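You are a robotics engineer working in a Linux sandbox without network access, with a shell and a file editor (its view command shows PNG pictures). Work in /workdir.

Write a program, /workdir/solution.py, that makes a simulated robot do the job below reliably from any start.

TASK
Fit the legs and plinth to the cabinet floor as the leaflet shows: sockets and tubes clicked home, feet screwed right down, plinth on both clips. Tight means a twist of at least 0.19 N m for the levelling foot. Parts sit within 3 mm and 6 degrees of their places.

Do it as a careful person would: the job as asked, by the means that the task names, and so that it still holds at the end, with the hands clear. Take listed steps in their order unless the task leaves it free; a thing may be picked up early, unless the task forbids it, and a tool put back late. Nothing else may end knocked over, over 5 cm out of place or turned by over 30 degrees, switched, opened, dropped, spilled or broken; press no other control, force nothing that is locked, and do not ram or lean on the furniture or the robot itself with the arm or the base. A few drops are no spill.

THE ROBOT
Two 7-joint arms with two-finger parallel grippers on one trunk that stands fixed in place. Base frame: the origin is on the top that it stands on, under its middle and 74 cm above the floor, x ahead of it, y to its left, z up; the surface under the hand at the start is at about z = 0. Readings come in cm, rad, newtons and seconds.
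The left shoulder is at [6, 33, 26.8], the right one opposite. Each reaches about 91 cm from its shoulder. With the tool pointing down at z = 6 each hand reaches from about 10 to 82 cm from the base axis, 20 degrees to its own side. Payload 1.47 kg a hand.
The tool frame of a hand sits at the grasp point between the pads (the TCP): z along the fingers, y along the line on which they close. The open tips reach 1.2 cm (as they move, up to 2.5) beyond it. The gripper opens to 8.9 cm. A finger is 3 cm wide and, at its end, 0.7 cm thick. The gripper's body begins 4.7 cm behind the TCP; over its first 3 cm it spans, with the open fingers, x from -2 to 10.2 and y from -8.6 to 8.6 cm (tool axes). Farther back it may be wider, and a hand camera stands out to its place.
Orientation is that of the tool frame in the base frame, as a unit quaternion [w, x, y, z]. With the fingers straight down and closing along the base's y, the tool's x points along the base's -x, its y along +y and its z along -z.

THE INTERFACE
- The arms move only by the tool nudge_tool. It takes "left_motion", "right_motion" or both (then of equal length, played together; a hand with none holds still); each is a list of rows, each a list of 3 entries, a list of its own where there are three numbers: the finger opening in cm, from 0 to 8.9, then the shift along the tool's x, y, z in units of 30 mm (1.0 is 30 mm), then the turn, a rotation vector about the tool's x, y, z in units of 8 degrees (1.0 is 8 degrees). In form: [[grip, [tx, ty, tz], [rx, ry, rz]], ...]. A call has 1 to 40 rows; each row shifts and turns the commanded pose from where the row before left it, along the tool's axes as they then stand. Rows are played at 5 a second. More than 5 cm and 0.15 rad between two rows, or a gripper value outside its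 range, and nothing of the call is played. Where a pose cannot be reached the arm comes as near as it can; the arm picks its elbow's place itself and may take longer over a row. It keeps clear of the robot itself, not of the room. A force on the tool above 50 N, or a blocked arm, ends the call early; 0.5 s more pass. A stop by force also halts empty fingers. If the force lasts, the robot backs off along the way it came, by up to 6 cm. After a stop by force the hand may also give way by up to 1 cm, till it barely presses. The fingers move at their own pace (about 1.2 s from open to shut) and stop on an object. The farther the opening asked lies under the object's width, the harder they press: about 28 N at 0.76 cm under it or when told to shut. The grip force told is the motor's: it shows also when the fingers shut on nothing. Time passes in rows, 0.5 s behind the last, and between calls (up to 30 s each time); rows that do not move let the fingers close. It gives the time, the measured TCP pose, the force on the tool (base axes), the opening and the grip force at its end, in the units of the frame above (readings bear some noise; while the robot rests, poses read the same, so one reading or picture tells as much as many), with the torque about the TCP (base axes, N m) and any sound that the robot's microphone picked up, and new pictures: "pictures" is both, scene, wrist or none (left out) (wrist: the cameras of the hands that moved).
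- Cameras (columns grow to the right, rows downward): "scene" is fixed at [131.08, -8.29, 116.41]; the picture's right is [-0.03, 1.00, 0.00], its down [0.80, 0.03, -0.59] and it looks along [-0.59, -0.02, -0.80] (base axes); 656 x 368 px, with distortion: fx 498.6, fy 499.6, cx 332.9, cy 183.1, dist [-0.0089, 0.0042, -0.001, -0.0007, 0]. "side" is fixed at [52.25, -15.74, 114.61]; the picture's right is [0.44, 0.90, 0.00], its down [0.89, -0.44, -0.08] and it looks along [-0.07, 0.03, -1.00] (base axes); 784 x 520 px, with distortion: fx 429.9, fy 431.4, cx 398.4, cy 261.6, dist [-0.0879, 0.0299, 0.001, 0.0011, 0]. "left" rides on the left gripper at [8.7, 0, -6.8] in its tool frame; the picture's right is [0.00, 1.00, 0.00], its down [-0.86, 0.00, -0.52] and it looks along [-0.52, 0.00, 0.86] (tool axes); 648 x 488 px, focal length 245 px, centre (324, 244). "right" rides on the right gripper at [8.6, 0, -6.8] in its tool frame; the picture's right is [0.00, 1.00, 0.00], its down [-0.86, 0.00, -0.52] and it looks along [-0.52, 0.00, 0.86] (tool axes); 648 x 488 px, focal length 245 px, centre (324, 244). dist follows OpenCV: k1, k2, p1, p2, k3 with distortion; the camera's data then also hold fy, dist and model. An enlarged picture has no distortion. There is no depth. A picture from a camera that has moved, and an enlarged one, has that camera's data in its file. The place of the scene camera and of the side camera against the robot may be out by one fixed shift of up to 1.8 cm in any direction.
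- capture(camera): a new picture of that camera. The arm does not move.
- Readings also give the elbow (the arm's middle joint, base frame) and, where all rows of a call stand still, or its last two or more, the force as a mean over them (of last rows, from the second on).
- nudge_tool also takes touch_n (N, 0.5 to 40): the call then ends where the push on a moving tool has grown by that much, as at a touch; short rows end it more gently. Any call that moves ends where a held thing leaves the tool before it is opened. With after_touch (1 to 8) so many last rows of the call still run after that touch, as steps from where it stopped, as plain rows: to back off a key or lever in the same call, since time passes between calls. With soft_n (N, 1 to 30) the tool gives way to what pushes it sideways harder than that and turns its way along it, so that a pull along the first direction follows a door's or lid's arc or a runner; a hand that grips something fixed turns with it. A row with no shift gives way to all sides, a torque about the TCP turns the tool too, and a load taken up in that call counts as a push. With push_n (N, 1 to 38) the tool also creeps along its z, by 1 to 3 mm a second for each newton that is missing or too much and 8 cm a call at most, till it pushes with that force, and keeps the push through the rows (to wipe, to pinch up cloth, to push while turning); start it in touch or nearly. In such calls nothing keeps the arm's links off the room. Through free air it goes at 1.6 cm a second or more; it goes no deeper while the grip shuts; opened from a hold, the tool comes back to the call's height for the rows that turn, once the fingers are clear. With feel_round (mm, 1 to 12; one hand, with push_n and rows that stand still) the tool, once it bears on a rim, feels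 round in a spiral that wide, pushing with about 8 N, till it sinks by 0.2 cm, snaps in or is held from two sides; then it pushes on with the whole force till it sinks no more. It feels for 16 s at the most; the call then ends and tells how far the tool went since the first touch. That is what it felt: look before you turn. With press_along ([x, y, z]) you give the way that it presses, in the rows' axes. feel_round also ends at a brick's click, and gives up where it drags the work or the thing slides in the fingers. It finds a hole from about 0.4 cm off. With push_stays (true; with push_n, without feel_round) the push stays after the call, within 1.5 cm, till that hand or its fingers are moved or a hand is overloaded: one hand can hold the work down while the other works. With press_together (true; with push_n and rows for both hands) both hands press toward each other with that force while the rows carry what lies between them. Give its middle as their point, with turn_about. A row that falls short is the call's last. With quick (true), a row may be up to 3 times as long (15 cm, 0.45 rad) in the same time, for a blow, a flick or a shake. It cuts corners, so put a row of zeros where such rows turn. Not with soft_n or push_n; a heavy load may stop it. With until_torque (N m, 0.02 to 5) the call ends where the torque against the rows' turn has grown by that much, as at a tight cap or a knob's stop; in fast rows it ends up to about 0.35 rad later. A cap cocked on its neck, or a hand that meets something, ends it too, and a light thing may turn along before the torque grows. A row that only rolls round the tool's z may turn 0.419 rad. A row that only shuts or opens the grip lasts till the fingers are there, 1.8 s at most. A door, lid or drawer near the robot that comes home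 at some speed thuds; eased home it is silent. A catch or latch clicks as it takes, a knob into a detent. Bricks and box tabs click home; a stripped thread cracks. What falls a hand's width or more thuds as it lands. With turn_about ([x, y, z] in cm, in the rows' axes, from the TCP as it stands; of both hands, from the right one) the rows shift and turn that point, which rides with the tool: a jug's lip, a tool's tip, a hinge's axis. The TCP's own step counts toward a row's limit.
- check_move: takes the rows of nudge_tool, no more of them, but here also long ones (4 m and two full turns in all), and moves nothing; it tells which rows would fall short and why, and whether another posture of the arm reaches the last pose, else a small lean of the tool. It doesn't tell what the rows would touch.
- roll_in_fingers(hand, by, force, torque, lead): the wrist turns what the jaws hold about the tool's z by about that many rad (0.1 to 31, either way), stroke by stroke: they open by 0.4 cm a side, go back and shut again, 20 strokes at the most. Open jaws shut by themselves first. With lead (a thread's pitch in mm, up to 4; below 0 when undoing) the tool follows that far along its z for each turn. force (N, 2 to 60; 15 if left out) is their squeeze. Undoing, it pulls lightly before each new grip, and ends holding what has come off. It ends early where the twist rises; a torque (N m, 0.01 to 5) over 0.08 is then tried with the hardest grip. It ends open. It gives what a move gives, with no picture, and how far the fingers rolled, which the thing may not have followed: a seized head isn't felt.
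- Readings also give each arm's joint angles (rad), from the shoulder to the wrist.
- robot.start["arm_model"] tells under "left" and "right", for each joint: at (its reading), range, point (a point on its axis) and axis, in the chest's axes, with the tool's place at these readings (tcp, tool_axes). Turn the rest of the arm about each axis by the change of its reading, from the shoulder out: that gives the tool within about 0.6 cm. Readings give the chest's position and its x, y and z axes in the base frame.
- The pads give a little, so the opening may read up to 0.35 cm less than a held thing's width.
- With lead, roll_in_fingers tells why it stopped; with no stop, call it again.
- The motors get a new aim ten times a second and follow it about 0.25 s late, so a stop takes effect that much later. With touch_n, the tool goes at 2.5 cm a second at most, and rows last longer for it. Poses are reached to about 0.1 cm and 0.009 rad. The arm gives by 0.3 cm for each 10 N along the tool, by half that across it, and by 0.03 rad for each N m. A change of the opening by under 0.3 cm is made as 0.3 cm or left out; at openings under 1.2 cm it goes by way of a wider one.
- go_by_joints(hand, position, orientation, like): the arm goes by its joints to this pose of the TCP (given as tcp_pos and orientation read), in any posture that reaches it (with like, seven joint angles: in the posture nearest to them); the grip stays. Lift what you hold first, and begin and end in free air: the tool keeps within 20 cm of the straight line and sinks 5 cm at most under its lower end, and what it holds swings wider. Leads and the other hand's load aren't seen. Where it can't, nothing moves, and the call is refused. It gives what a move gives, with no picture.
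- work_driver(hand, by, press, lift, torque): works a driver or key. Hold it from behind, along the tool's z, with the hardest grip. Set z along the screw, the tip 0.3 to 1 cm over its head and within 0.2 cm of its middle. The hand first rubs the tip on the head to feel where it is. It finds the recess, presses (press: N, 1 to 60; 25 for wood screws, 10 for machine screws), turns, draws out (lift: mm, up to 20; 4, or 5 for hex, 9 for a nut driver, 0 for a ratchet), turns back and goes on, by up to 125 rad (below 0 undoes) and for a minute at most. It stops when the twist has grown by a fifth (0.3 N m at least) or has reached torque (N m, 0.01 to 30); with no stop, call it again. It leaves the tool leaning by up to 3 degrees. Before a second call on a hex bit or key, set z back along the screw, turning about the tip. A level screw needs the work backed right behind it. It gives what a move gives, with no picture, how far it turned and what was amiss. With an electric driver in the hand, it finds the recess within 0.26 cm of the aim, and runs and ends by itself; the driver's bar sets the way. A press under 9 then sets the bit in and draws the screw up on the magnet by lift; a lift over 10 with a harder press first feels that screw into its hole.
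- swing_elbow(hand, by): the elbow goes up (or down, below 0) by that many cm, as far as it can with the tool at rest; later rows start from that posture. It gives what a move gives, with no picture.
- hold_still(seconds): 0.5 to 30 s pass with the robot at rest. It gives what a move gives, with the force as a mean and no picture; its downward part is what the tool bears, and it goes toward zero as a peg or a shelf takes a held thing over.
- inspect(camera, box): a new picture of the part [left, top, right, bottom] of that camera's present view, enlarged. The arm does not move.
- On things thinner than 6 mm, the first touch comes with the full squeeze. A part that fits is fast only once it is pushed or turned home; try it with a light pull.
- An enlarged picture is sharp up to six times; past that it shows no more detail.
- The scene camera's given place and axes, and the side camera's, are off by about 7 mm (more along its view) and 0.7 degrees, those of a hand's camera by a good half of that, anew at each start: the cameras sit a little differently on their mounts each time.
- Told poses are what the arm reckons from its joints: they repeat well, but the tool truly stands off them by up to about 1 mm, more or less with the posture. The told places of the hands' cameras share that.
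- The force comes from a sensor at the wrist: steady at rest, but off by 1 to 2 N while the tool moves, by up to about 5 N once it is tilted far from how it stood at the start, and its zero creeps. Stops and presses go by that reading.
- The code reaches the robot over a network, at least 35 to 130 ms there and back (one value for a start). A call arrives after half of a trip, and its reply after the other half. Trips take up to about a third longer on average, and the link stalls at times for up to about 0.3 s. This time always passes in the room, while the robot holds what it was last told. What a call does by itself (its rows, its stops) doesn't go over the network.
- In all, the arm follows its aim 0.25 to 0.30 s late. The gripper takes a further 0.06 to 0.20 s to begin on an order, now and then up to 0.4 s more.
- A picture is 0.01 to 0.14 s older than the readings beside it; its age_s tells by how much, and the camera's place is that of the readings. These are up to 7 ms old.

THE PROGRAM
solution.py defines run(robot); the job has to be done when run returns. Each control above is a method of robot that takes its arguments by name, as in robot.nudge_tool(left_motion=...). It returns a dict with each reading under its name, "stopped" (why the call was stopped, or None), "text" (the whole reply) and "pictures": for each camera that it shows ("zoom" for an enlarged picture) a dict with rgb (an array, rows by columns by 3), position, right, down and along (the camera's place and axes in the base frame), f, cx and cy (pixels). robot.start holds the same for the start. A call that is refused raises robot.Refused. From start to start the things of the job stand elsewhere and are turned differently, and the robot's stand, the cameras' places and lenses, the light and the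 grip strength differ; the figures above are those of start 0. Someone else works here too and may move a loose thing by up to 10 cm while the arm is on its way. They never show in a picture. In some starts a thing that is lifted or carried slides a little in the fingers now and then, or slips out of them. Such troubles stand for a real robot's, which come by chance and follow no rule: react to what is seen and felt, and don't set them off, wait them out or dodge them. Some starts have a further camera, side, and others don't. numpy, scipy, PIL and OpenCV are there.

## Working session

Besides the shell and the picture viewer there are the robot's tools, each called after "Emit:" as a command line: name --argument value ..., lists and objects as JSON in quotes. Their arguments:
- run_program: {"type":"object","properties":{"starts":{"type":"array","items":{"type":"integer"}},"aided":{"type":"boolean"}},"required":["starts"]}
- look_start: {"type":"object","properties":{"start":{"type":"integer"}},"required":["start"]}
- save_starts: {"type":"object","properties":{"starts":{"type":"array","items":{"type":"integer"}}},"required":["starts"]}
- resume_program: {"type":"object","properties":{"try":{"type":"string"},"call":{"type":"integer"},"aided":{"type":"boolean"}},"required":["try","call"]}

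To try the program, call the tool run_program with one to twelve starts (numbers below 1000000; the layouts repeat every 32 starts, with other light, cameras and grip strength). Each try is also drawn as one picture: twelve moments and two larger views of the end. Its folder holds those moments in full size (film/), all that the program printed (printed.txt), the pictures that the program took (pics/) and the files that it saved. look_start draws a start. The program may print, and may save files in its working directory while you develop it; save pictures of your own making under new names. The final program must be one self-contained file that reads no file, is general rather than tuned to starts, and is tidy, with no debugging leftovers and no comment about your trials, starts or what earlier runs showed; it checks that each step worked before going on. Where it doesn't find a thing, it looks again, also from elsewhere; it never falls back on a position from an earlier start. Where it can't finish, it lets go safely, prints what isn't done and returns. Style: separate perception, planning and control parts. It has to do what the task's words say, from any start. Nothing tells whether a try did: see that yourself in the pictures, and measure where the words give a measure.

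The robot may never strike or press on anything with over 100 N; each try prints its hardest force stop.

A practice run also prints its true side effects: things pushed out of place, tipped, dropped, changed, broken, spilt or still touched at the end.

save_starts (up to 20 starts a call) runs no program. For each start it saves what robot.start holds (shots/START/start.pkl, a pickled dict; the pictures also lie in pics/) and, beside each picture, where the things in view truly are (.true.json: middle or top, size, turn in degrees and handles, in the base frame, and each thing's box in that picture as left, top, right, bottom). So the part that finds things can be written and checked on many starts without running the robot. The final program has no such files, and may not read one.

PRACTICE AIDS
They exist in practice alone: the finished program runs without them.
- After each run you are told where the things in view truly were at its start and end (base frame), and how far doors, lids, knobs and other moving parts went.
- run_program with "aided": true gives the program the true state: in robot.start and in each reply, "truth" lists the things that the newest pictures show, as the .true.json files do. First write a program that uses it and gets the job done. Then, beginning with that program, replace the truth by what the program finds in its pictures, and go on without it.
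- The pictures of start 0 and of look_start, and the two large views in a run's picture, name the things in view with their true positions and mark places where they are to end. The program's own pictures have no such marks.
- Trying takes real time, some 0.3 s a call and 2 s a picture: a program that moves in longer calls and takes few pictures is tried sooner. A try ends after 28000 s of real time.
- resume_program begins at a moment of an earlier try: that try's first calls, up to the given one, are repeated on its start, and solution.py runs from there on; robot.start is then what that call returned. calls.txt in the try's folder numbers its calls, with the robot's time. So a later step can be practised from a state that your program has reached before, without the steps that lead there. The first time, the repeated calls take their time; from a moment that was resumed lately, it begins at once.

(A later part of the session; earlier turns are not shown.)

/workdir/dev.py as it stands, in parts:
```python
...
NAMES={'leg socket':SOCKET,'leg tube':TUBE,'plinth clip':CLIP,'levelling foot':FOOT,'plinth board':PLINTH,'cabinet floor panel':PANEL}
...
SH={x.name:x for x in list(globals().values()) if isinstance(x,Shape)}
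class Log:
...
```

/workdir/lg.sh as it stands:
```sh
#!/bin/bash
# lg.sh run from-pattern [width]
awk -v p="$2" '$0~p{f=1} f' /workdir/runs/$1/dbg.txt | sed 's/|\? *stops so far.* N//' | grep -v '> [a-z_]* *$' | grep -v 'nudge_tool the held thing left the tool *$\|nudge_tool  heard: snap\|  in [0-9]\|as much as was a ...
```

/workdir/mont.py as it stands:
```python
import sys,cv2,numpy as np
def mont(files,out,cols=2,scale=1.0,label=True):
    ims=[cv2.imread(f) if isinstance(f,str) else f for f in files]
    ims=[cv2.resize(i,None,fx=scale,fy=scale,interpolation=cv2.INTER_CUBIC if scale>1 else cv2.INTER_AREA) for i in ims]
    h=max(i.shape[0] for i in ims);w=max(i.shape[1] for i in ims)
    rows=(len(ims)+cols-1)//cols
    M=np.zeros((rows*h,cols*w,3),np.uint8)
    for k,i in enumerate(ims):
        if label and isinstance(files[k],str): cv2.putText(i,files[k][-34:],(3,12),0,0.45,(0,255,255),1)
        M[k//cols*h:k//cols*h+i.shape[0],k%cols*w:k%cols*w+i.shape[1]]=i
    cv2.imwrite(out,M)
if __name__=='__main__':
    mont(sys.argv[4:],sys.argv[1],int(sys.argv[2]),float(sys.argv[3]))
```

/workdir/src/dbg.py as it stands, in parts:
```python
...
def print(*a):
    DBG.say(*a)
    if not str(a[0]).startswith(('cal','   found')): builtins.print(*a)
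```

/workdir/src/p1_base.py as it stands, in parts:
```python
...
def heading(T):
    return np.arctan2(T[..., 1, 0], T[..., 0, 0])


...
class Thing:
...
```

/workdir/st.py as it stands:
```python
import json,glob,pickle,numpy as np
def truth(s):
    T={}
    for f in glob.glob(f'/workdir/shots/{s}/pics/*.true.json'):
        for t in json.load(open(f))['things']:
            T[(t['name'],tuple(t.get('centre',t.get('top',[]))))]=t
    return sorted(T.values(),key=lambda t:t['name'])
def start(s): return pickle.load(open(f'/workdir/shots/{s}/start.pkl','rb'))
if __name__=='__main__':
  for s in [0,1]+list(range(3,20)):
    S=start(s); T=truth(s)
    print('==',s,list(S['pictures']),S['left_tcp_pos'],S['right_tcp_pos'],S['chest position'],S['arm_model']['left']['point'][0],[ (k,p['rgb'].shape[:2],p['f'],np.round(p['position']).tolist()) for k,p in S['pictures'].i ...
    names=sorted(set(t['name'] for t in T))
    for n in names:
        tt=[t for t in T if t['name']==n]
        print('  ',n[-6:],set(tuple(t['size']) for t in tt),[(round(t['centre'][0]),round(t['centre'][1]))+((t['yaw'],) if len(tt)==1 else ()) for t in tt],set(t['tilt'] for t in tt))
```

```bash
cd /workdir && cat src/p3a.py src/p3b.py
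```

```text
# ======================================================================================
# Planning
# ======================================================================================

class Kinematics:
    """One arm: joints that turn about z and y by turns. Planned postures keep the elbow up."""

    def __init__(self, model, chest):
        points, axes = np.array(model["point"]) + chest, unit(np.array(model["axis"], float))
        self.low, self.high = np.array(model["range"]).T
        T, origins, signs = np.eye(4), [], []
        for point, axis, reading in zip(points, axes, model["at"]):
            origins.append(apply(T, point))
            signs.append(np.sign((T[:3, :3] @ axis).sum()))
            T = T @ pose(point) @ turn(axis, -reading) @ pose(-point)
        tool = T @ pose(np.array(model["tcp"]) + chest, np.array(model["tool_axes"]).T)
        self.signs, self.shoulder = np.array(signs), origins[1]
        self.upper_arm, self.forearm = origins[3] - origins[1], origins[5] - origins[3]
        self.hand, self.tool_turn = tool[:3, 3] - origins[5], turn(Z, heading(tool))

    def frames(self, joints):
        """The poses of the upper arm, the forearm, the wrist and the tool."""
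        q = np.moveaxis(np.asarray(joints) * self.signs, -1, 0)
        upper = pose(self.shoulder) @ turn(Z, q[0]) @ turn(Y, q[1])
        fore = upper @ turn(Z, q[2]) @ pose(self.upper_arm) @ turn(Y, q[3])
        wrist = fore @ pose(self.forearm) @ turn(Z, q[4]) @ turn(Y, q[5])
        return upper, fore, wrist, wrist @ pose(self.hand) @ turn(Z, q[6]) @ self.tool_turn

    def solve(self, tools, spare=0.075):
        """Joint angles for a stack of tool poses, and which of them leave the joints `spare` rad of travel."""
        a, b = np.linalg.norm(self.upper_arm), np.linalg.norm(self.forearm)
        bend_a, bend_b = (np.arctan2(v[0], v[2]) for v in (self.upper_arm, self.forearm))
        wanted = tools @ self.tool_turn.T
        wrist = tools[:, :3, 3] - self.hand[2] * tools[:, :3, 2] - self.shoulder
        for _ in range(14):
            out, span = np.hypot(wrist[:, 0], wrist[:, 1]), np.linalg.norm(wrist, axis=1)
            elbow = np.arccos(np.clip((span ** 2 - a * a - b * b) / (2 * a * b), -1, 1))
            q1 = np.arctan2(wrist[:, 1], wrist[:, 0])
            q2 = np.arctan2(out, wrist[:, 2]) - np.arctan2(b * np.sin(elbow), a + b * np.cos(elbow)) - bend_a
            q4 = elbow + bend_a - bend_b
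            fore = turn(Z, q1) @ turn(Y, q2 + q4)
            rest = np.swapaxes(fore, 1, 2) @ wanted
            q5, q6 = np.arctan2(rest[:, 1, 2], rest[:, 0, 2]), lean(rest)
            miss = tools[:, :3, 3] - self.shoulder - apply(fore @ turn(Z, q5) @ turn(Y, q6), self.hand) - wrist
            wrist = wrist + 0.8 * miss
        q7 = np.arctan2(rest[:, 2, 1], -rest[:, 2, 0])
        joints = np.column_stack([q1, q2, 0 * q1, q4, q5, q6, q7]) * self.signs
        within = np.all((joints > self.low + spare) & (joints < self.high - spare), axis=1)
        return joints, within & (np.linalg.norm(miss, axis=1) < 0.1) & (np.minimum(elbow, q6) > 0.17 + 2 * spare)

    def balls(self, joints):
        """The balls round the upper arm, the forearm and the wrist."""
        return [carry(T, b) for T, b in zip(self.frames(joints), (UPPER_ARM_BALLS, FOREARM_BALLS, WRIST_BALLS))]


PLENTY = 1.5        # clearances above this are not told apart
ARMS_APART = 8.2    # the robot keeps its arms this far from each other
OFF_COLUMN = 14.3   # and the middle of a palm this far from the axis of its arm's column


def clearance(balls, things):
    """The least gap between sets of balls (..., n, 4) and the things or the table, which counts fourfold."""
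    flat = balls.reshape(-1, 4)
    gaps = np.minimum(4 * (flat[:, 2] - flat[:, 3]), PLENTY)
    for thing in things:
        offset = flat[:, :3] - thing.centre
        near = np.flatnonzero(np.einsum("ij,ij->i", offset, offset) < (thing.shape.reach + PLENTY + flat[:, 3]) ** 2)
        if len(near):
            gaps[near] = np.minimum(gaps[near], thing.depth(flat[near, :3]) - flat[near, 3])
    return gaps.reshape(balls.shape[:-1]).min(axis=-1)


def ball_gap(a, b):
    apart = np.linalg.norm(a[..., :, None, :3] - b[..., None, :, :3], axis=-1)
    return (apart - a[..., :, None, 3] - b[..., None, :, 3]).min(axis=(-1, -2))


class Space:
    """The room that one arm has among the given things and the other arm; `barred` postures are no goals."""

    def __init__(self, kinematics, things, other_arm, barred=()):
        self.kinematics, self.things, self.other_arm, self.barred = kinematics, things, other_arm, barred

    def room_at(self, joints, hand, tools=None):
        """The clearance of the arm and of the balls `hand` (in the tool frame) in these postures."""
        upper, fore, wrist = self.kinematics.balls(joints)
        tools = self.kinematics.frames(joints)[-1] if tools is None else tools
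        room = clearance(np.concatenate([upper, fore, wrist, carry(tools, hand)], axis=1), self.things)
        bulk = np.concatenate([wrist, carry(tools, hand[::-4])], axis=1)
        apart = ball_gap(np.concatenate([upper, fore, bulk], axis=1), self.other_arm) - ARMS_APART
        palms = apply(tools, -7 * Z) - self.kinematics.shoulder
        folded = np.linalg.norm(np.maximum(palms, (-np.inf, -np.inf, 0)), axis=1) - OFF_COLUMN
        return np.minimum.reduce([room, apart, folded, ball_gap(bulk, upper)])

    def check(self, tools, hand):
        """Joint angles and clearance for tool poses of any array shape; out of reach is -PLENTY."""
        flat = tools.reshape(-1, 4, 4)
        joints, reachable = self.kinematics.solve(flat)
        room = np.full(len(flat), -PLENTY)
        if reachable.any():
            room[reachable] = self.room_at(joints[reachable], hand, flat[reachable])
        for posture in self.barred:
            room[np.all(np.abs(joints - posture) < (0.15,) * 6 + (0.8,), axis=1)] = -PLENTY
        return joints.reshape(tools.shape[:-2] + (7,)), room.reshape(tools.shape[:-2])

    def swing_is_clear(self, start, goal, hand, margin):
        """Whether the arm can go straight by its joints; near its ends it may be as tight as they are."""
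        count = int(np.abs(goal - start).max() / 0.05) + 8
        path = np.linspace(start, goal, count)
        room = self.room_at(path, hand)
        tools = self.kinematics.frames(path)[-1]
        corners, heights = apply(tools, 5 * np.eye(3)), (carry(tools, hand) @ (0, 0, 1, -1)).min(axis=1)
        gone = [np.linalg.norm(corners - corners[end], axis=2).max(axis=1) for end in (0, -1)]
        needed = np.minimum(room[0] + 0.12 * gone[0], room[-1] + 0.12 * gone[1]) - 0.15
        return np.all(room >= np.minimum(needed, margin)) and heights.min() > min(heights[0], heights[-1], 6) - 0.5

    def stopovers(self, start, goal, hand, margin):
        """Clear postures that a way between two others may pass: above them, and out over the table."""
        ends = np.array([start, goal])
        tools = self.kinematics.frames(ends)[-1]
        lifted = raised(tools[:, None], np.array([4, 8, 13, 19, 26]))
        drawn_back = tools[:, None] @ pose(np.outer([-6, -14], Z))
        spots = grid([32, 42], np.sign(self.kinematics.shoulder[1]) * np.array([0, 20]), [30])
        outward = pose(spots, tools[:, None, :3, :3])
        postures, reachable = self.kinematics.solve(np.hstack([lifted, drawn_back, outward]).reshape(-1, 4, 4))
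        folded = np.vstack([ends - (0, back, 0, 0, 0, 0, 0) for back in (0.25, 0.5)])
        postures = np.vstack([postures[reachable], folded[folded[:, 1] > -1.3]])
        return postures[self.room_at(postures, hand) > min(margin, self.room_at(ends, hand).min())]

    def route(self, start, goal, hand):
        """Postures to pass on the shortest clear way from start to goal, or None."""
        if self.swing_is_clear(start, goal, hand, 1.2):
            return [goal]
        for margin in (1.2, 0.5, 0.1):
            nodes = np.vstack([start, goal, self.stopovers(start, goal, hand, margin)])
            steps = np.abs(nodes[:, None] - nodes)
            lengths = 0.5 + steps.max(axis=2) + 0.2 * steps.sum(axis=2)
            clear = lru_cache(maxsize=None)(lambda a, b: self.swing_is_clear(nodes[a], nodes[b], hand, margin))
            while (onward := dijkstra(lengths, indices=1, return_predecessors=True)[1])[0] >= 0:
                way = [0]
                while way[-1] != 1 and clear(way[-1], onward[way[-1]]):
                    way.append(onward[way[-1]])
                if way[-1] == 1:
                    return list(nodes[way[1:]])
                lengths[way[-1], onward[way[-1]]] = lengths[onward[way[-1]], way[-1]] = 0
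        return None


def viewpoints(space, camera, joints, target, count, span=42.0, aside=0, slants=(12, 20, 28)):
    """Up to `count` postures from which the camera sees the target from well spread directions.

    With `aside`, the camera looks that many degrees to the left and right of the target by turns.
    """
    choices = np.arange(0, 360, 20), slants, [0, -40, 40, -80, 80, 180], np.unique([-aside, aside])
    around, slant, roll, pan = (rad(angles).ravel() for angles in np.meshgrid(*choices))
    eyes = (pose(target) @ turn(Z, around) @ turn(Y, slant) @ pose(span * Z) @ turn(Z, roll - np.pi / 2)
            @ turn(Y, pan) @ turn(X, np.pi - rad(10)))
    postures, room = space.check(eyes @ inverse(camera), hand_balls(FULL_OPEN))
    hidden = np.any([hidden_by(thing, eyes[:, :3, 3], target + Z, 0.6) for thing in space.things], axis=0)
    merit = np.where(room > 1.2, -0.05 * np.abs(roll) - 0.6 * hidden, -np.inf)
    chosen, sights = [], eyes[:, :3, 3] / span
    spread = 0.3 * slant - 0.05 * np.abs(postures - joints).max(axis=1)
    while len(chosen) < count and np.isfinite(merit).any():
        chosen.append(np.argmax(merit + spread + np.sign(pan) * (-1) ** (len(chosen) // 2)))
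        merit[chosen[-1]] = -np.inf
        spread = np.linalg.norm(sights[:, None] - sights[chosen], axis=2).min(axis=1)
    tours = [postures[list(order)] for order in itertools.permutations(chosen)]
    return list(min(tours, key=lambda t: np.abs(np.diff(np.vstack([joints, t]), axis=0)).max(axis=1, initial=0).sum()))


def nearest_posture(space, joints, tools, hand):
    """Of these tool poses, the index and posture of a clear one that takes little movement; or None."""
    postures, room = space.check(np.stack([tools, raised(tools, -2.0)]), hand)
    effort = np.abs(postures[0] - joints).sum(axis=1) - 4 * room[0] + 10 * np.maximum(np.abs(postures[0, :, 6]) - 2.4, 0)
    effort[(room[0] < 0.1) | (room[1] <= -PLENTY)] = np.inf
    return (effort.argmin(), postures[0, effort.argmin()]) if np.isfinite(effort).any() else None


BACK_OFF = 5.0              # from the grasp up to where the hand looks at the part
STEEPEST = rad(62)          # the most that the tool leans from pointing down


@dataclass
class Transfer:
    """How a thing is taken and where it is put."""
    merit: float
    hand: str
    grasp: np.ndarray       # the tool's pose in the thing's frame
    width: float
    opening: float
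    target: np.ndarray


def tilt(tools):
    return np.pi - lean(tools)


def backed_off(tools, length=BACK_OFF):
    """Tool poses drawn back along the steepest way that lies in the plane of the fingers."""
    closing = tools[..., :3, 1]
    return pose(length * unit(Z - closing[..., 2:] * closing)) @ tools


def look_alikes(shape, poses, step=15):
    """These poses of a shape and those, turned about its axis, that serve as well."""
    spins = turn(Z, rad(np.arange(0, 360, 360 / shape.symmetry if shape.symmetry else step)))
    return (np.reshape(poses, (-1, 1, 4, 4)) @ spins).reshape(-1, 4, 4)


def nearest_alike(thing, target):
    """The pose that serves as the target and takes the least turning of the thing."""
    alikes = look_alikes(thing.shape, target, step=0.5)
    return alikes[np.argmax(np.einsum("nij,ij->n", alikes[:, :3, :3], thing.pose[:3, :3]))]


@lru_cache(maxsize=None)
def grasps_of(shape, hold):
    """The width of a pinch, the tool poses in the shape's frame that make it and touch nothing else,
    and for each how much of the pads' width has hold of the thing (0 to 1)."""
    piece = shape.pieces[hold.piece]
    width, root = 2 * piece.half[:2].min(), piece.centre * (1, 1, 0)
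    spins = [spin for spin in range(0, 360, 10 if piece.round else 90) if 2 * piece.half[1 - spin // 90 % 2] < width + 0.01]
    pitches = [pitch for pitch in np.arange(-180, 180, 7.5) if hold.pitches[0] <= pitch <= hold.pitches[1]]
    spin, pitch, _ = rad(grid(spins, pitches, [0])).T
    grasps = (pose(root + hold.height * Z) @ turn(Z, spin) @ DOWN @ turn(Y, pitch)
              @ pose([hold.aside, 0, hold.depth - tip_reach(width)]))
    balls = carry(grasps, hand_balls(width))
    gaps = [other.depth(balls[..., :3]) - balls[..., 3] + 0.2 * (other is piece) for other in shape.pieces]
    axis = apply(inverse(grasps), root + np.outer(spaced(*piece.z, 0.05), Z))
    pinched = np.mean((np.abs(axis[..., 0]) < 1.5) & (axis[..., 2] < tip_reach(width) - 0.1), axis=1)
    firmness = np.minimum(pinched * max(piece.half[2] / 1.5, 1), 1)
    good = (np.min(gaps, axis=(0, 2)) > 0.15) & (firmness > 0.3)
    if hold in BY_THE_PIN:      # the fingers have to close along the way that the pin swings
        good &= grasps[:, :3, 0] @ unit(root) >= 0.5
    return width, grasps[good], firmness[good]


def room_to_take(space, tools, width):
    """For each tool pose: the posture, the clearance on the way in, and the opening that gives it."""
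    joints, room = space.check(np.stack([tools, backed_off(tools)]), PALM_BALLS)
    room, opening = room.min(axis=0), np.zeros(len(tools))
    good = np.flatnonzero(room > 0)
    if len(good):
        way_in, slacks = np.stack([tools[good], backed_off(tools[good], 3.5)]), np.array([1.0, 0.5, 0.25])
        rooms = [np.minimum(clearance(carry(way_in, hand_balls(width + 2 * slack)), space.things).min(axis=0), slack)
                 for slack in slacks]
        shut = clearance(carry(tools[good], hand_balls(width)), [])
        room[good] = np.minimum.reduce([room[good], np.max(rooms, axis=0), shut])
        opening[good] = width + 2 * slacks[np.argmax(rooms, axis=0)]
    return joints[0], room, opening


def room_to_put(space, tools, width, stroke):
    """For each tool pose: the posture, and the clearance on the way down by `stroke` and out again."""
    joints, room = space.check(raised(tools[:, None], np.array([0, stroke / 2, stroke])), hand_balls(width + 0.8))
    return joints[:, 0], room.min(axis=1)


def worth(room):
    return np.where(room > 0.12, np.minimum(room, 0.45) + 0.2 * np.minimum(room, 1), -np.inf)


def plan_put(space, joints, held, width, targets, stroke):
    """Of the target poses for a thing in the hand, the one that is easiest to put it in, or None."""
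    tools = targets @ inverse(held)
    ends, room = room_to_put(space, tools, width, stroke)
    merits = worth(room + 0.1) - 0.2 * tilt(tools) - 0.1 * np.abs(ends - joints).max(axis=1)
    return targets[merits.argmax()] if np.isfinite(merits.max()) else None


def plan_transfer(spaces, thing, targets, stroke, holds=None):
    """The best way for either hand to bring the thing to one of the target poses, or None."""
    shape, best, ideal = thing.shape, Transfer(-1e9, *[None] * 5), 1.5 * worth(PLENTY)
    start = thing.pose
    for hold, (hand, space) in itertools.product(holds or shape.holds, spaces.items()):
        width, grasps, firmness = grasps_of(shape, hold)
        tilts = np.arccos(np.clip(-grasps[:, :3, 2] @ targets[:, 2, :3].T, -1, 1))
        put_costs = np.where(tilts < STEEPEST, 0.12 * (tilts + tilts ** 2), np.inf)
        put_costs += 0.1 * np.maximum(grasps[:, :3, 0] @ targets[:, 2, :3].T, 0)    # a camera on top sees less
        costs = 0.3 * (1 - firmness) + 0.15 * tilt(start @ grasps) ** 2 + 0.3 * np.abs(grasps[:, :3, 1] @ start[2, :3])
        bounds = np.where(tilt(start @ grasps) < STEEPEST, ideal - costs - put_costs.min(axis=1), -np.inf)
        for batch in np.array_split(np.argsort(-bounds), 16):
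            batch = batch[bounds[batch] > best.merit + 0.04]
            if not len(batch):
                break
            postures, rooms, openings = room_to_take(space, start @ grasps[batch], width)
            hopes = bounds[batch] - worth(PLENTY) + worth(rooms)
            for n in np.argsort(-hopes)[:8]:
                allowed = np.flatnonzero(np.isfinite(put_costs[batch[n]]))
                if hopes[n] > best.merit + 0.02:
                    ends, room = room_to_put(space, targets[allowed] @ grasps[batch[n]], width, stroke)
                    merits = (worth(rooms[n]) + 0.5 * worth(room) - costs[batch[n]] - put_costs[batch[n], allowed]
                              - 0.01 * np.abs(ends - postures[n]).sum(axis=1))
                    if merits.max() > best.merit:
                        best = Transfer(merits.max(), hand, grasps[batch[n]], width, openings[n],
                                        targets[allowed[merits.argmax()]])
                        best.dbg = (hold, "%.2f %.2f" % (rooms[n], room[merits.argmax()]))  #DBG
    return best if best.hand else None


def way_inland(space, panel, joints, goal, hand):
    """For a load taken near the table's front edge: a posture to pass, well over the table, if there is one."""
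    ends = np.vstack([joints, space.kinematics.solve(goal[None])[0]])
    start, end = apply(inverse(panel), space.kinematics.frames(ends)[-1][:, :3, 3])
    if start[1] > -4 or abs(end[0] - start[0]) < 12:
        return []
    spots = apply(panel, grid([0.75 * start[0] + 0.25 * end[0]], [0], max(start[2], end[2]) + np.array([0, 4])))
    turned = space.kinematics.frames(0.65 * ends[0] + 0.35 * ends[1])[-1][:3, :3]
    postures, room = space.check(pose(spots, turned), hand)
    between = np.abs(postures - ends.mean(axis=0)) < np.ptp(ends, axis=0) / 2 + 0.8
    return postures[(room > 1.2) & between.all(axis=1)][:1]


def plinth_lane(place, start, target):
    """The poses that the plinth passes on its way from its rack round the legs to beside its place, or back."""
    lane = list(place @ pose([(-33, -9, 0), (-30, 2.5, 0), (0, 2.5, 0)]))
    nearest = np.argmin(distance(np.array(lane), start))
    if distance(target, place) < 8:
        return lane[nearest:]
    return lane[nearest::-1] * bool(distance(start, target) > 5) + [target]


def free_spots(panel, things, near):
    """A few places, on the panel or beside it, where a part can be set down: roomy ones near a point first."""
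    beside = [grid([-24, -28, 24, 28, 32], np.arange(-3, 25, 3), [0]), grid(np.arange(-21, 22, 3), [23, 27], [0])]
    spots = apply(panel, np.vstack([grid([0], [-1.5], [PANEL_TOP]), *beside]))
    room = np.min([thing.depth(spots + 2.5 * Z) for thing in things if thing.shape is not PANEL], axis=0)
    merit = np.where(room > 6.5, np.minimum(room, 11) - 0.08 * np.linalg.norm(spots - near, axis=1), -np.inf)
    chosen = []
    while len(chosen) < 4 and np.isfinite(merit).any():
        chosen.append(spots[merit.argmax()])
        merit[np.linalg.norm(spots - chosen[-1], axis=1) < 12] = -np.inf
    return chosen


def resting_poses(shape, rest, spot):
    """For each of twelve headings, the poses in which a shape can lie at a spot with this lean."""
    return pose(spot) @ turn(Z, rad(np.arange(0, 360, 30)))[:, None] @ look_alikes(shape, shape.lying(rest), 10)


def plan_staging(spaces, thing, spots, serves):
    """A transfer that sets the thing down in the open, upright if possible, in a pose that `serves`; or None."""
    shape = thing.shape
    for rest, spot in itertools.product(shape.rests + shape.tips, spots):
        headings = resting_poses(shape, rest, spot + 0.8 * Z * (rest in shape.tips))
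        if rest == UPRIGHT and shape.symmetry != 1:
            headings = headings[None, :, 0]
        transfer = plan_transfer(spaces, thing, np.vstack(headings), BACK_OFF)
        if transfer and not serves(Thing(shape, transfer.target)):
            headings = [poses for poses in headings if serves(Thing(shape, poses[0]))]
            transfer = headings and plan_transfer(spaces, thing, np.vstack(headings), BACK_OFF)
        if transfer:
            return transfer
    return None


def plan_shove(space, panel, thing, length=6.0):
    """The tool poses before and after a push with shut fingers that brings a thing into the open; or None."""
    def shifted(way, by):
        return Thing(thing.shape, pose(by * way[:3, 0]) @ thing.pose)

    def openness(way):
        skin = apply(shifted(way, length).pose, thing.shape.skin)
        to_edge = apply(inverse(panel), skin)[:, 1] - TABLE_EDGE - 4
        return np.minimum(np.min([to_edge] + [other.depth(skin) for other in space.things], axis=0), 4).mean()

    ways = turn(Z, np.arctan2(thing.pose[1, 2], thing.pose[0, 2]) + rad(np.arange(0, 360, 15)))
    hands = (turn(Z, rad([90, 270, 0, 180])) @ DOWN @ turn(Y, rad([0, 25, -25]))[:, None]).reshape(-1, 4, 4)
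    for way in sorted(ways, key=openness, reverse=True)[:16]:
        if any(overlap(shifted(way, by), other) > 0.3 for by in spaced(1, length + 1, 2) for other in space.things):
            continue
        behind = thing.centre + way[:3, 0] * (((thing.corners - thing.centre) @ way[:3, 0]).min() - 2.2)
        tips = grid(behind[:1], behind[1:2], thing.corners[:, 2].min() + np.array([0.7, 1.2, 2.2]))
        starts = (pose(tips)[:, None] @ way @ hands @ pose(-tip_reach(0) * Z)).reshape(-1, 4, 4)
        stroke = np.stack([raised(starts, BACK_OFF), starts, pose((length + 1) * way[:3, 0]) @ starts])
        room = np.vstack([space.check(stroke, hand_balls(0))[1], clearance(carry(stroke[:2], hand_balls(0)), [thing])])
        if len(good := np.flatnonzero(room.min(axis=0) > 0.25)):
            return tuple(stroke[1:, good[0]])
    return None
```

```bash
cd /workdir && ./lg.sh 029_start44 'SABOTAGE' 200 | tail -40; echo ------; ./lg.sh 029_start42 'CHECKPOINT plinth' 200 | sed 's/(Hold(piece=\([0-9]\).*))/p\1/' | head -20; cat runs/029_start44/printed.txt | tail -20
```

```text
562 t970 > go_by_joints the force on the tool passed its limit at 92 N (the readings are from after the stop) 
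563 t972 Trying again: the right arm stopped on its way (stopped (right hand): the force on the tool passed its limit at 92 N (the readings are from after the stop); the commanded pose is now the meas
570 t984 meas #43 0.13 [-0.24 0.18 0.] [0. 0. 0.] true[-10.58 -10.31 0.] tilt 0
577 t998 meas #46 0.14 [0.17 -0.54 0.] [0. 0. 0.] true[-10.79 -11.11 0.] tilt 0
588 t1015 world 7 missing ['tube'] views 200
598 t1034 found clip [30.3 14.1 1.7] 0 0.69
598 t1034 world 7 missing ['tube'] views 205
608 t1059 world 7 missing ['tube'] views 210
618 t1072 world 7 missing ['tube'] views 215
631 t1100 world 7 missing ['tube'] views 220
643 t1119 world 7 missing ['tube'] views 225
653 t1135 world 7 missing ['tube'] views 230
663 t1147 found clip [12.3 24. 1.7] 0 0.69
663 t1147 world 7 missing ['tube'] views 235
667 t1163 > go_by_joints the force on the tool passed its limit at 62 N (the readings are from after the stop) 
668 t1165 Trying again: the right arm stopped on its way (stopped (right hand): the force on the tool passed its limit at 62 N (the readings are from after the stop); the commanded pose is now the mea
675 t1174 meas #49 0.08 [0.22 -0.24 0.] [0. 0. 0.] true[-10.55 -10.93 0.] tilt 0
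682 t1188 meas #52 0.11 [0. -0.65 0.] [0. 0. 0.] true[-10.99 -11.07 0.] tilt 0
693 t1204 world 7 missing ['tube'] views 247
703 t1224 world 7 missing ['tube'] views 252
713 t1252 world 7 missing ['tube'] views 257
723 t1265 world 7 missing ['tube'] views 262
736 t1296 world 7 missing ['tube'] views 267
748 t1315 world 7 missing ['tube'] views 272
758 t1333 world 7 missing ['tube'] views 277
768 t1346 world 7 missing ['tube'] views 282
780 t1374 world 7 missing ['tube'] views 287
791 t1389 world 7 missing ['tube'] views 292
802 t1411 world 7 missing ['tube'] views 297
813 t1446 found clip [30.3 14.1 1.7] 0 0.7
813 t1446 world 7 missing ['tube'] views 302
823 t1475 world 7 missing ['tube'] views 307
834 t1503 world 7 missing ['tube'] views 312
844 t1517 world 7 missing ['tube'] views 317
854 t1534 world 7 missing ['tube'] views 322
867 t1560 world 7 missing ['tube'] views 328
880 t1591 world 7 missing ['tube'] views 333
880 t1591 Giving up: no loose tube was found on the table.
880 t1591 Not done: tube 4, clip 1, clip 2, foot 1, foot 2, foot 3, foot 4, plinth 1
880 t1591 END 323 MB
------
527 t958 CHECKPOINT plinth
534 t969 meas #63 0.62 [0.08 -0.12 0.] [0. 0. -0.7] true[-0.08 0.04 0.18] tilt 0
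534 t969 take clip [35.3 -2.1 6.7] right p2, '1.00 1.09') [15. 15.]
538 t976 pre #66 0.64 [0. 0.04 -0.] [0. 0. 1.5] true[-0.08 -0. 0.18] tilt 0
553 t996 meas #67 0.54 [0.05 -0.12 0.] [0. 0. -0.4] true[-0.04 -0. 0.18] tilt 0
559 t1006 meas #70 0.66 [0.08 -0.01 0.] [0. 0. -0.9] true[-0.06 -0.04 0.18] tilt 0
559 t1006 take clip [49.4 -16.4 6.7] right p2, '0.79 0.79') [7. 8.]
563 t1011 pre #73 0.50 [-0.06 0.07 -0.] [0. 0. -0.1] true[-0.01 -0.11 0.18] tilt 0
578 t1030 meas #74 0.62 [0.07 0.09 -0.] [0. 0. -0.7] true[-0.02 -0.03 0.18] tilt 0
578 t1030 take plinth [76.4 -33.2 7.5] right p0, '1.00 1.50') [0. 0.]
579 t1033 Trying again: the right arm cannot reach its goal.
586 t1043 meas #77 0.54 [-0.03 0.02 -0.] [0. 0. 0.7] true[-0.04 0.03 0.18] tilt 0
592 t1051 meas #80 0.65 [-0.03 -0.01 0.] [0. 0. 0.4] true[-0.05 -0.02 0.18] tilt 0
592 t1051 take plinth [76.4 -33.2 7.5] right p0, '1.00 1.50') [0. 0.]
593 t1053 Trying again: the right arm cannot reach its goal.
600 t1063 meas #83 0.48 [0.01 0.02 0.] [0. 0. 0.1] true[-0.02 0.04 0.18] tilt 0
606 t1071 meas #86 0.60 [0.04 -0.01 -0.] [0. 0. 0.2] true[-0.03 -0.05 0.18] tilt 0
606 t1071 take plinth [76.4 -33.2 7.5] right p0, '1.00 1.50') [0. 0.]
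607 t1074 Trying again: the right arm cannot reach its goal.
614 t1084 meas #89 0.55 [0.02 -0.04 0.] [0. 0. -0.1] true[-0.03 -0. 0.18] tilt 0
Trying again: the tube has left the fingers.
Trying again: the tube has left the fingers.
Trying again: a tube is not where it was.
Trying again: the right arm stopped on its way (stopped (right hand): the force on the tool passed its limit at 92 N (the readings are from after the stop); the commanded pose is now the measured one).
Trying again: the right arm stopped on its way (stopped (right hand): the force on the tool passed its limit at 62 N (the readings are from after the stop); the commanded pose is now the measured one).
Giving up: no loose tube was found on the table.
Not done: tube 4, clip 1, clip 2, foot 1, foot 2, foot 3, foot 4, plinth 1
```

```bash
cd /workdir && sed -n '/^class Hold/,$p' src/p1_base.py | sed -n '/^# ---\|^[A-Z_, ]* = /,$p' | tail -130
```

```text
        return self.corners[self.corners[:, 2] > self.corners[:, 2].max() - 0.3].mean(axis=0)

    def depth(self, points, hollow=False):
        return self.shape.depth(apply(inverse(self.pose), points), hollow)


PANEL_TOP = 1.8
STATIONS = np.array([(10, 6), (-10, 6), (10, -9), (-10, -9)], float)    # the first two face the plinth
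PEGS = np.array([(1.4, 1.4), (-1.4, 1.4), (-1.4, -1.4), (1.4, -1.4)])
HOLES = np.c_[(STATIONS[:, None] + PEGS).reshape(-1, 2), np.full(16, PANEL_TOP)]
HOLE_RADIUS = 0.43
RACK_FLOOR = 0.4
PIN_OUT, EYE_OUT = 4.25, 1.89     # from the leg's axis to the clip's pin, and on to the plinth's middle

SOCKET = Shape(
    "socket", (cylinder(2.04, 1.5, 4.1, bore=1.62, chamfer=0.18), block(4.95, 4.95, 0.95, 1.5),
               *(cylinder(0.4, 0, 0.95, tuple(at)) for at in PEGS)),
    "dark", (Hold(0, 3.1, 1.3), Hold(0, 3.5, 0.9), Hold(0, 3.7, 0.5), Hold(0, 3.1, 0.6, 0.8, (30, 90)), Hold(1, 1.2, 0.8)),
    symmetry=4, rests=(UPRIGHT, (100, 0), (180, 0)))
TUBE = Shape(
    "tube", (cylinder(1.555, 0, 10.4, bore=1.21, chamfer=0.155, taper=0.14),),
    "dark", tuple(Hold(0, height, depth) for depth in (1.4, 0.6, 0.3, -0.2) for height in (6, 7.3, 8.6, 4.4, 3, 1.6)),
    symmetry=0, rests=(UPRIGHT, (90, 0)))
CLIP = Shape(
    "clip", (cylinder(2.07, 0, 1.57, bore=1.66), Prism((-0.58, 0.58), (1.9, 4.82), (0, 1.5)),
             cylinder(0.4, 1.5, 3.45, (0, PIN_OUT))),
    "grey dull", (*(Hold(1, 1.0, depth, aside) for depth in (0.8, 0.4) for aside in (-0.8, 0.8)),
             Hold(0, 1.3, 0.55), Hold(0, 0.8, 0.3, pitches=(60, 120)), Hold(0, 0.8, 0.3, pitches=(-120, -60)),
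             Hold(0, 0.9, 0.45, 0.8, (20, 120)), Hold(0, 0.9, 0.45, -0.8, (-120, -20))),
    rests=(UPRIGHT, (160, 0), (90, 108), (90, -108)), tips=((35, 0), (50, 0), (45, 108), (45, -108)))
BY_THE_PIN = Hold(2, 2.6, 0.5, 0.8), Hold(2, 2.6, 0.1, 0.8)
FOOT = Shape(
    "foot", (cylinder(2.79, 4.3, 4.9), cylinder(1.68, 1.54, 3.2), cylinder(1.12, 0, 1.54),
             cylinder(2.78, 3.2, 4.3, taper=1.1)),
    "dark", (Hold(0, 4.6, 1.2), Hold(0, 4.6, 0.6), Hold(1, 2.0, 0.45, 0.9), Hold(1, 2.0, 0.45, -0.9)),
    symmetry=0, rests=(UPRIGHT, (68, 0), (180, 0)), tips=((90, 0),))
PLINTH = Shape(
    "plinth", (block(29.8, 1.6, 0, 14.2), *(cylinder(0.85, 5, 6, (x, -EYE_OUT), bore=0.47) for x in (-10, 10))),
    "white", (Hold(0, 10.1, 2.0), Hold(0, 11.8, 1.8, pitches=(-30, 30))), band=(13.2, 14.2))
SMALL = (SOCKET, TUBE, CLIP, FOOT)
RACK = Shape("rack", tuple(Prism((4.5 * side, 7.5 * side), (-2.4, 2.4), (0, 2.5)) for side in (-1, 1)))
PANEL = Shape("panel", (block(30, 27, 0, PANEL_TOP), block(33.4, 30.4, 0, 1.4)))
LEAFLET = Shape("leaflet", (Prism((-21, 21), (0, 1), (0, 30)), Prism((-20.6, 20.6), (1, 6), (12, 26))),
                "any", rests=((-30, 0),), band=(0.3, 5))
MAST = Shape("mast", (cylinder(6.5, 0, 14), Prism((-30, 4), (-4.5, 4.5), (0, 110))))
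BEHIND = Shape("things behind the mast", (Prism((-50, -5), (-25, 0), (0, 20)),))
COLUMN = Shape("column", (cylinder(6.6, 0, 18.5),))

HOLE_GROUP = Shape("holes", tuple(cylinder(HOLE_RADIUS, -0.01, 0, tuple(at)) for at in PEGS))
LEGS = Shape("legs", tuple(cylinder(*size, tuple(at)) for at in STATIONS for size in ((1.555, 6.6, 12.8), (2.79, 15.7, 16.3))))

# In the panel's frame: the table's front edge, the part of the table that is searched, and what lies beyond its end.
TABLE_EDGE = -20
BENCH = (-66, -26), (62, 62)
BEYOND = Shape("room", (Prism((-90, -62), (-70, 70), (0, 100)),))
UNSEEN = Shape("unseen things", (Prism((30, 120), (-90, 90), (0, 27)),))


@dataclass(frozen=True)
class Seat:
    """Heights of a part's lowest point as it is fitted."""
    mouth: float    # where it begins to enter
    rest: float     # how far it sinks without force
    home: float
    lead: float = 3.0   # how far above the mouth it is lined up

    @property
    def stroke(self):
        return self.mouth + self.lead - self.rest


SEATS = {SOCKET: Seat(1.8, 1.0, 0.9), TUBE: Seat(5.0, 2.5, 2.4), CLIP: Seat(12.8, 5.3, 5.0),
         FOOT: Seat(12.8, 12.3, 11.4), PLINTH: Seat(3.8, 1.8, 1.8, lead=0.6)}      # in the leaflet's order
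THREAD_PITCH = 0.3
TIGHT = 0.28        # N m

FULL_OPEN = 8.9


def tip_reach(gap):
    """How far the fingertips reach beyond the TCP: the fingers swing on parallel links."""
    return np.sqrt(5.5 ** 2 - (3.55 - (FULL_OPEN - gap) / 2) ** 2) - 3.0


@lru_cache(maxsize=None)
def finger_pieces(gap):
    tip, pieces = tip_reach(gap), []
    for side in (-1, 1):
        face, pad, back = side * (gap / 2 + np.array([0, 0.7, 1.35]))
        pieces += [Prism((-1.5, 1.5), (face, pad), (tip - 4.1, tip)),
                   Prism((-0.8, 0.8), (pad, back), (tip - 4.3, tip - 0.85))]
    return pieces


def knuckle_balls(gap):
    tip = tip_reach(gap)
    links = [(-0.7, 1.2, -4.7, 1.0), (0.7, 1.2, -4.7, 1.0), (0, 2.4, -6.1, 1.35), (0, 3.3, -7.8, 1.3)]
    return np.array([(x, side * (gap / 2 + y), tip + z, r) for side in (-1, 1) for x, y, z, r in links])


PALM = Prism((-2.5, 2.5), (-5.2, 5.2), (-9, -5.0))

# Balls (x, y, z, radius) that wrap the robot with some room to spare.
PALM_BALLS = np.array(
    [(x, y, -5.9, 1.3) for x in (-1.2, 1.2) for y in (-4.2, -2.1, 0, 2.1, 4.2)]
    + [(0, y, -8.2, 3.0) for y in (-2.8, 0, 2.8)]
    + [(0, -1.8, -12, 3.7), (0, 1.8, -12, 3.7), (0, 0, -16.5, 5.0), (-4, 0, -10, 2.8),
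       (4.6, 0, -11.6, 1.8), (6.8, 0, -10, 1.8), (9.3, 0, -8, 2.9)])
UPPER_ARM_BALLS = np.array([(0, 0, 0, 6.5), (0, 7, 0, 5.4), (0, 7, 5, 5.4), (0, 7, 10, 5.4),
                            (0, 0, 8, 5.8), (0, 0, 11, 5.8), (0, 0, 15, 5.9), (0, 0, 20, 5.9)])
FOREARM_BALLS = np.array([(0, -6.5, 0, 5.8), (0, 2.5, 0, 5.8), (-7, -6.5, 4, 5.8),
                          (-7.75, 0, 6, 6), (-7.75, 0, 14, 5.6), (-7.75, 0, 22, 5.8), (-7.75, -5, 27, 4.5)])
WRIST_BALLS = np.array([(0, -5, 0, 5.8), (0, 3.5, 0, 5.8), (-7.6, 0, -3, 6), (-7.6, 0, 3, 5.3)])


def as_balls(points):
    return np.c_[points, np.zeros(len(points))]


@lru_cache(maxsize=None)
def hand_balls(gap):
    points = np.vstack([(*p.vertices, *p.surface(1.3)) for p in finger_pieces(gap)])
    return np.vstack([as_balls(points), knuckle_balls(gap), PALM_BALLS])


def carry(T, balls):
    """Balls given in the frame T (or a stack of frames), in the base frame."""
    centres = apply(T, balls[:, :3])
    return np.concatenate([centres, np.broadcast_to(balls[:, 3:], centres.shape[:-1] + (1,))], axis=-1)
```

```bash
cd /workdir && sed -n '555,566p;663,669p' runs/029_start44/calls.txt | cut -c1-420; grep -n '^5[3-6][0-9] ' runs/029_start44/dbg.txt | cut -c1-200; ls runs/029_start44 runs/029_start44/film; cat show.py; cat dev.py
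```

```text
555 960.9 s capture
556 962.5 s go_by_joints
557 962.6 s capture
558 964.5 s go_by_joints
559 964.7 s capture
560 966.1 s go_by_joints
561 968.7 s go_by_joints
562 970.0 s go_by_joints
563 971.6 s hold_still
564 973.3 s go_by_joints
565 976.3 s go_by_joints
566 976.4 s inspect
663 1146.8 s capture
664 1160.4 s go_by_joints
665 1161.3 s go_by_joints
666 1161.4 s capture
667 1163.0 s go_by_joints
668 1164.6 s hold_still
669 1165.7 s go_by_joints
153:537 t919 world 7 missing ['tube'] views 179
154:550 t943 world 7 missing ['tube'] views 185
155:562 t970    > go_by_joints the force on the tool passed its limit at 92 N (the readings are from after the stop) 
156:563 t972 Trying again: the right arm stopped on its way (stopped (right hand): the force on the tool passed its limit at 92 N (the readings are from after the stop); the commanded pose is now the 
runs/029_start44:
calls.txt
dbg.pkl
dbg.txt
film
film.png
pics
printed.txt
solution.py

runs/029_start44/film:
00_0s.png
01_34s.png
02_114s.png
03_165s.png
04_242s.png
05_374s.png
06_521s.png
07_800s.png
08_956s.png
09_1119s.png
10_1381s.png
11_1601s.png
exec(open('/workdir/dev.py').read())
# show.py cols size run:1,2,f3,v7 ...
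ims=[]; size=int(sys.argv[2])
for a in sys.argv[3:]:
    d,l=a.split(':'); L=Log(d)
    for i in l.split(','):
        im=draw(L.view(int(i[1:])),[],mask=False) if i[0]=='v' else L.tile(int(i.lstrip('f')),size,i[0]=='f'); k=size/max(im.shape); ims.append(cv2.resize(im,None,fx=k,fy=k,interpolation=cv2.INTER_AREA))
mont(ims,'/workdir/tmp/m.png',int(sys.argv[1]),1)
import pickle,sys,time,glob,json,numpy as np,cv2
sys.path.insert(0,"/workdir")
from mont import mont
import st
for f in sorted(glob.glob('/workdir/src/p[1-4]*.py')): exec(compile(open(f).read(),f,'exec'))
np.set_printoptions(precision=2,suppress=True,linewidth=170)
def toolof(r,h): return pose(r[h+'_tcp_pos'],Rotation.from_quat(np.roll(r[h+'_orientation'],-1)).as_matrix())
def campose(P): return pose(P['position'],np.array([P['right'],P['down'],P['along']]).T)
def survey_log(s):
    S=st.start(s); K={h:Kinematics(S['arm_model'][h],np.array(S['chest position'])) for h in HANDS}
    cams={h:Camera(inverse(toolof(S,h))@campose(S['pictures'][h])) for h in HANDS}
    V=[]
    for h,tag,P,r in pickle.load(open(f'/workdir/runs/008_start{s}/log.pkl','rb')):
        o=HANDS[1-HANDS.index(h)]
        arms=np.vstack([*K[o].balls(r[o+'_joint angles']),carry(toolof(r,o),hand_balls(8.9)),K[h].balls(r[h+'_joint angles'])[0]])
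        v=View(P,cams[h],r[h+'_finger_gap'],arms); v.hand,v.tag,v.r=h,tag,r; V.append(v)
    return cams,V,K
def calibrated(s):
    cams,V,K=survey_log(s); P={}
    for h in HANDS: P[h]=calibrate(cams[h],[v for v in V if v.hand==h],rad(135))
    return cams,V,K,P
NAMES={'leg socket':SOCKET,'leg tube':TUBE,'plinth clip':CLIP,'levelling foot':FOOT,'plinth board':PLINTH,'cabinet floor panel':PANEL}
def oldview(f,h):
    P,last,tr=pickle.load(open('/workdir/runs/'+f+'.pkl','rb')); P['rgb']=cv2.imread('/workdir/runs/'+f+'.png')[:,:,::-1].copy()
    c=np.load('/workdir/tmp/cal0_%s.npy'%h[0]); cam=Camera(inverse(toolof(last,h))@campose(P),pose(c[:3],Rotation.from_rotvec(c[3:6]).as_matrix()),np.array([205,208,215.]))
    v=View(P,cam,last[h+'_finger_gap'],np.zeros((0,4))); v.truth,v.r=tr,last; return v
def draw(v,things,crop=None,size=500,others=(),mask=True):
    im=v.rgb[:,:,::-1].copy(); im=255*(im/255)**.7
    if mask: im[...,2]+=40*(1-v.open_sight)
    o,k=np.zeros(2),1.
    if crop is not None:
        uv=v.project(apply(crop.pose,crop.shape.vertices))[0]; c=(uv.min(0)+uv.max(0))/2; w=np.ptp(uv,axis=0).max()*1.3; k=size/w; o=c-w/2
        im=cv2.warpAffine(im,np.array([[k,0,-k*o[0]],[0,k,-k*o[1]]]),(size,size),flags=cv2.INTER_CUBIC)
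    im=np.clip(im,0,255).astype(np.uint8)
    for t in things:
        p=visible_edges(t,v,[x for x in others if x is not t])[0]
        if len(p):
            for u in (v.project(p)[0]-o)*k: cv2.circle(im,tuple(np.round(u*16).astype(int).tolist()),16 if crop is not None else 0,(0,255,255),-1,cv2.LINE_AA if crop is not None else 8,4)
    return im
def true_thing(t):
    sh=NAMES[t['name']]; c=t['centre']
    if sh is TUBE and t['tilt']>45: return Thing(sh,pose([c[0],c[1],0])@turn(Z,rad(t['yaw']+90))@sh.lying((90,0)))
    return Thing(sh,pose([c[0],c[1],t['foot_top_z'][0]])@turn(Z,rad(t['yaw']))@sh.lying((0,0)))
def truths(T): return [true_thing(t) for t in T if t['name'] in NAMES]
def centred(v,T,sh): return min([t for t in T if t.shape is sh],key=lambda t:np.linalg.norm(v.project(t.centre)[0]-v.size/2))
import io,contextlib,re
def run_truth(d):
    return None
SH={x.name:x for x in list(globals().values()) if isinstance(x,Shape)}
class Log:
    def __init__(s,d):
        s.d=pickle.load(open(glob.glob(f'/workdir/runs/{d}/dbg.pkl')[0],'rb')); s.cams={h:Camera(**{k:c[k] for k in('told','error','white')}) for h,c in s.d['end']['cams'].items()}; s.fits=s.d['fits']; s.name=d
    def view(s,i):
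        e=s.d['views'][i]; v=View(dict(e['P'],rgb=cv2.imdecode(e['jpg'],1)),s.cams[e['hand']],e['gap'],e['arms']); v.tool,v.truth,v.hand,v.call=e['tool'],e['truth'],e['hand'],e['call']; return v
    def fit(s,i):
        f=s.fits[i]; U=lambda p:Thing(SH[p[0]],p[1]); return s.view(f['view']),U(f['a']),U(f['b']),[U(o) for o in f['others']]
    def tile(s,i,size=400,full=False):
        v,a,b,O=s.fit(i); im=draw(v,[b],None if full else b,size,[o for o in O if o.shape in SEATS]); cv2.putText(im,'%s #%d %s %.2f'%(s.name[-7:],i,s.fits[i]['tag'],s.fits[i]['share']),(3,14),0,.5,(0,0,255),1); return im
```

```bash
cd /workdir && cat > tmp/c1.py <<'E'
exec(open('/workdir/dev.py').read())
L=Log('029_start44')
for i,e in enumerate(L.d['views']):
    if 550<e['call']<572 or 660<e['call']<674: print(i,e['call'],e['hand'],e['tool'][:3,3],e['tool'][:3,2],e['joints'])
for n,p in L.d['end']['things']: 
    if n not in('socket','tube','clip','foot'): print(n,p[:3,3],np.degrees(heading(p)),Thing(SH[n],p).centre)
seen={}
for e in L.d['views']:
    for t in e['truth'] or []:
        if t['name'] not in NAMES: seen[t['name']]=t
for t in seen.values(): print(t)
E
python3 tmp/c1.py
```

```text
185 553 right [ 33.75 -48.14  23.12] [-0.3  -0.05 -0.95] [-0.39 -0.31  0.01  2.32 -0.16  1.39  1.  ]
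186 555 right [ 30.44 -44.25  23.81] [-0.1  -0.08 -0.99] [-0.33 -0.67 -0.02  2.58 -0.12  1.29 -1.  ]
187 557 right [ 27.69 -42.68  23.78] [-0.02 -0.12 -0.99] [-0.33 -0.89  0.01  2.72 -0.11  1.3  -1.69]
188 559 right [ 27.25 -40.38  23.13] [-0.1  -0.28 -0.95] [ 0.01 -0.87 -0.03  2.72 -0.32  1.39 -2.68]
189 566 right [ 50.63 -11.83  30.96] [ 0.12  0.   -0.99] [ 0.38 -0.04  0.08  1.88 -0.05  1.19 -2.67]
190 568 right [ 56.97 -11.92  30.96] [-0.12 -0.   -0.99] [ 0.4   0.37 -0.03  1.31  0.05  1.58  0.37]
191 570 right [ 53.26 -15.06  30.91] [ 0.02  0.12 -0.99] [ 0.4   0.04 -0.09  1.78  0.12  1.27  2.03]
233 661 right [22.35 19.87 18.47] [-0.71  0.26 -0.66] [ 0.91  0.47  0.07  1.69  0.81  1.35 -2.16]
234 663 right [23.23 24.86 18.39] [-0.75 -0.   -0.66] [ 1.02  0.9  -0.04  0.97  0.73  1.77 -2.19]
235 666 right [ 18.75 -57.49  23.84] [ 0.36  0.04 -0.93] [-1.33 -0.77 -0.04  2.69  0.37  1.21 -1.11]
236 671 right [ 56.81 -12.92  30.95] [-0.12  0.04 -0.99] [0.34 0.33 0.01 1.37 0.08 1.54 0.68]
237 673 right [55.43 -9.12 30.87] [-0.06 -0.1  -0.99] [ 0.45  0.35  0.04  1.35 -0.07  1.55 -0.56]
mast [0. 0. 0.] 0.0 [-11.79   0.    55.  ]
things behind the mast [0. 0. 0.] 0.0 [-27.5 -12.5  10. ]
column [ 6.01 33.01  0.  ] 0.0 [ 5.96 33.01  9.25]
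column [  6.01 -32.99   0.  ] 0.0 [  5.96 -32.99   9.25]
panel [ 40.39 -11.18   0.  ] 134.99853172729158 [ 40.39 -11.18   0.9 ]
room [ 40.39 -11.18   0.  ] 134.99853172729158 [ 94.13 -64.92  50.  ]
leaflet [ 43.64 -49.21   0.5 ] 136.31290390443354 [ 36.67 -56.51  11.99]
plinth [ 68.53 -39.6    0.4 ] 44.98644150978392 [ 69.21 -40.28   7.5 ]
rack [ 68.53 -39.6    0.  ] 44.98644150978392 [ 68.53 -39.6    1.25]
{'name': 'cabinet leaflet', 'centre': [23.0, -67.5, 13.3], 'size': [42.0, 19.3, 26.5], 'yaw': 164.0, 'tilt': 0, 'foot_top_z': [0.0, 26.5]}
```

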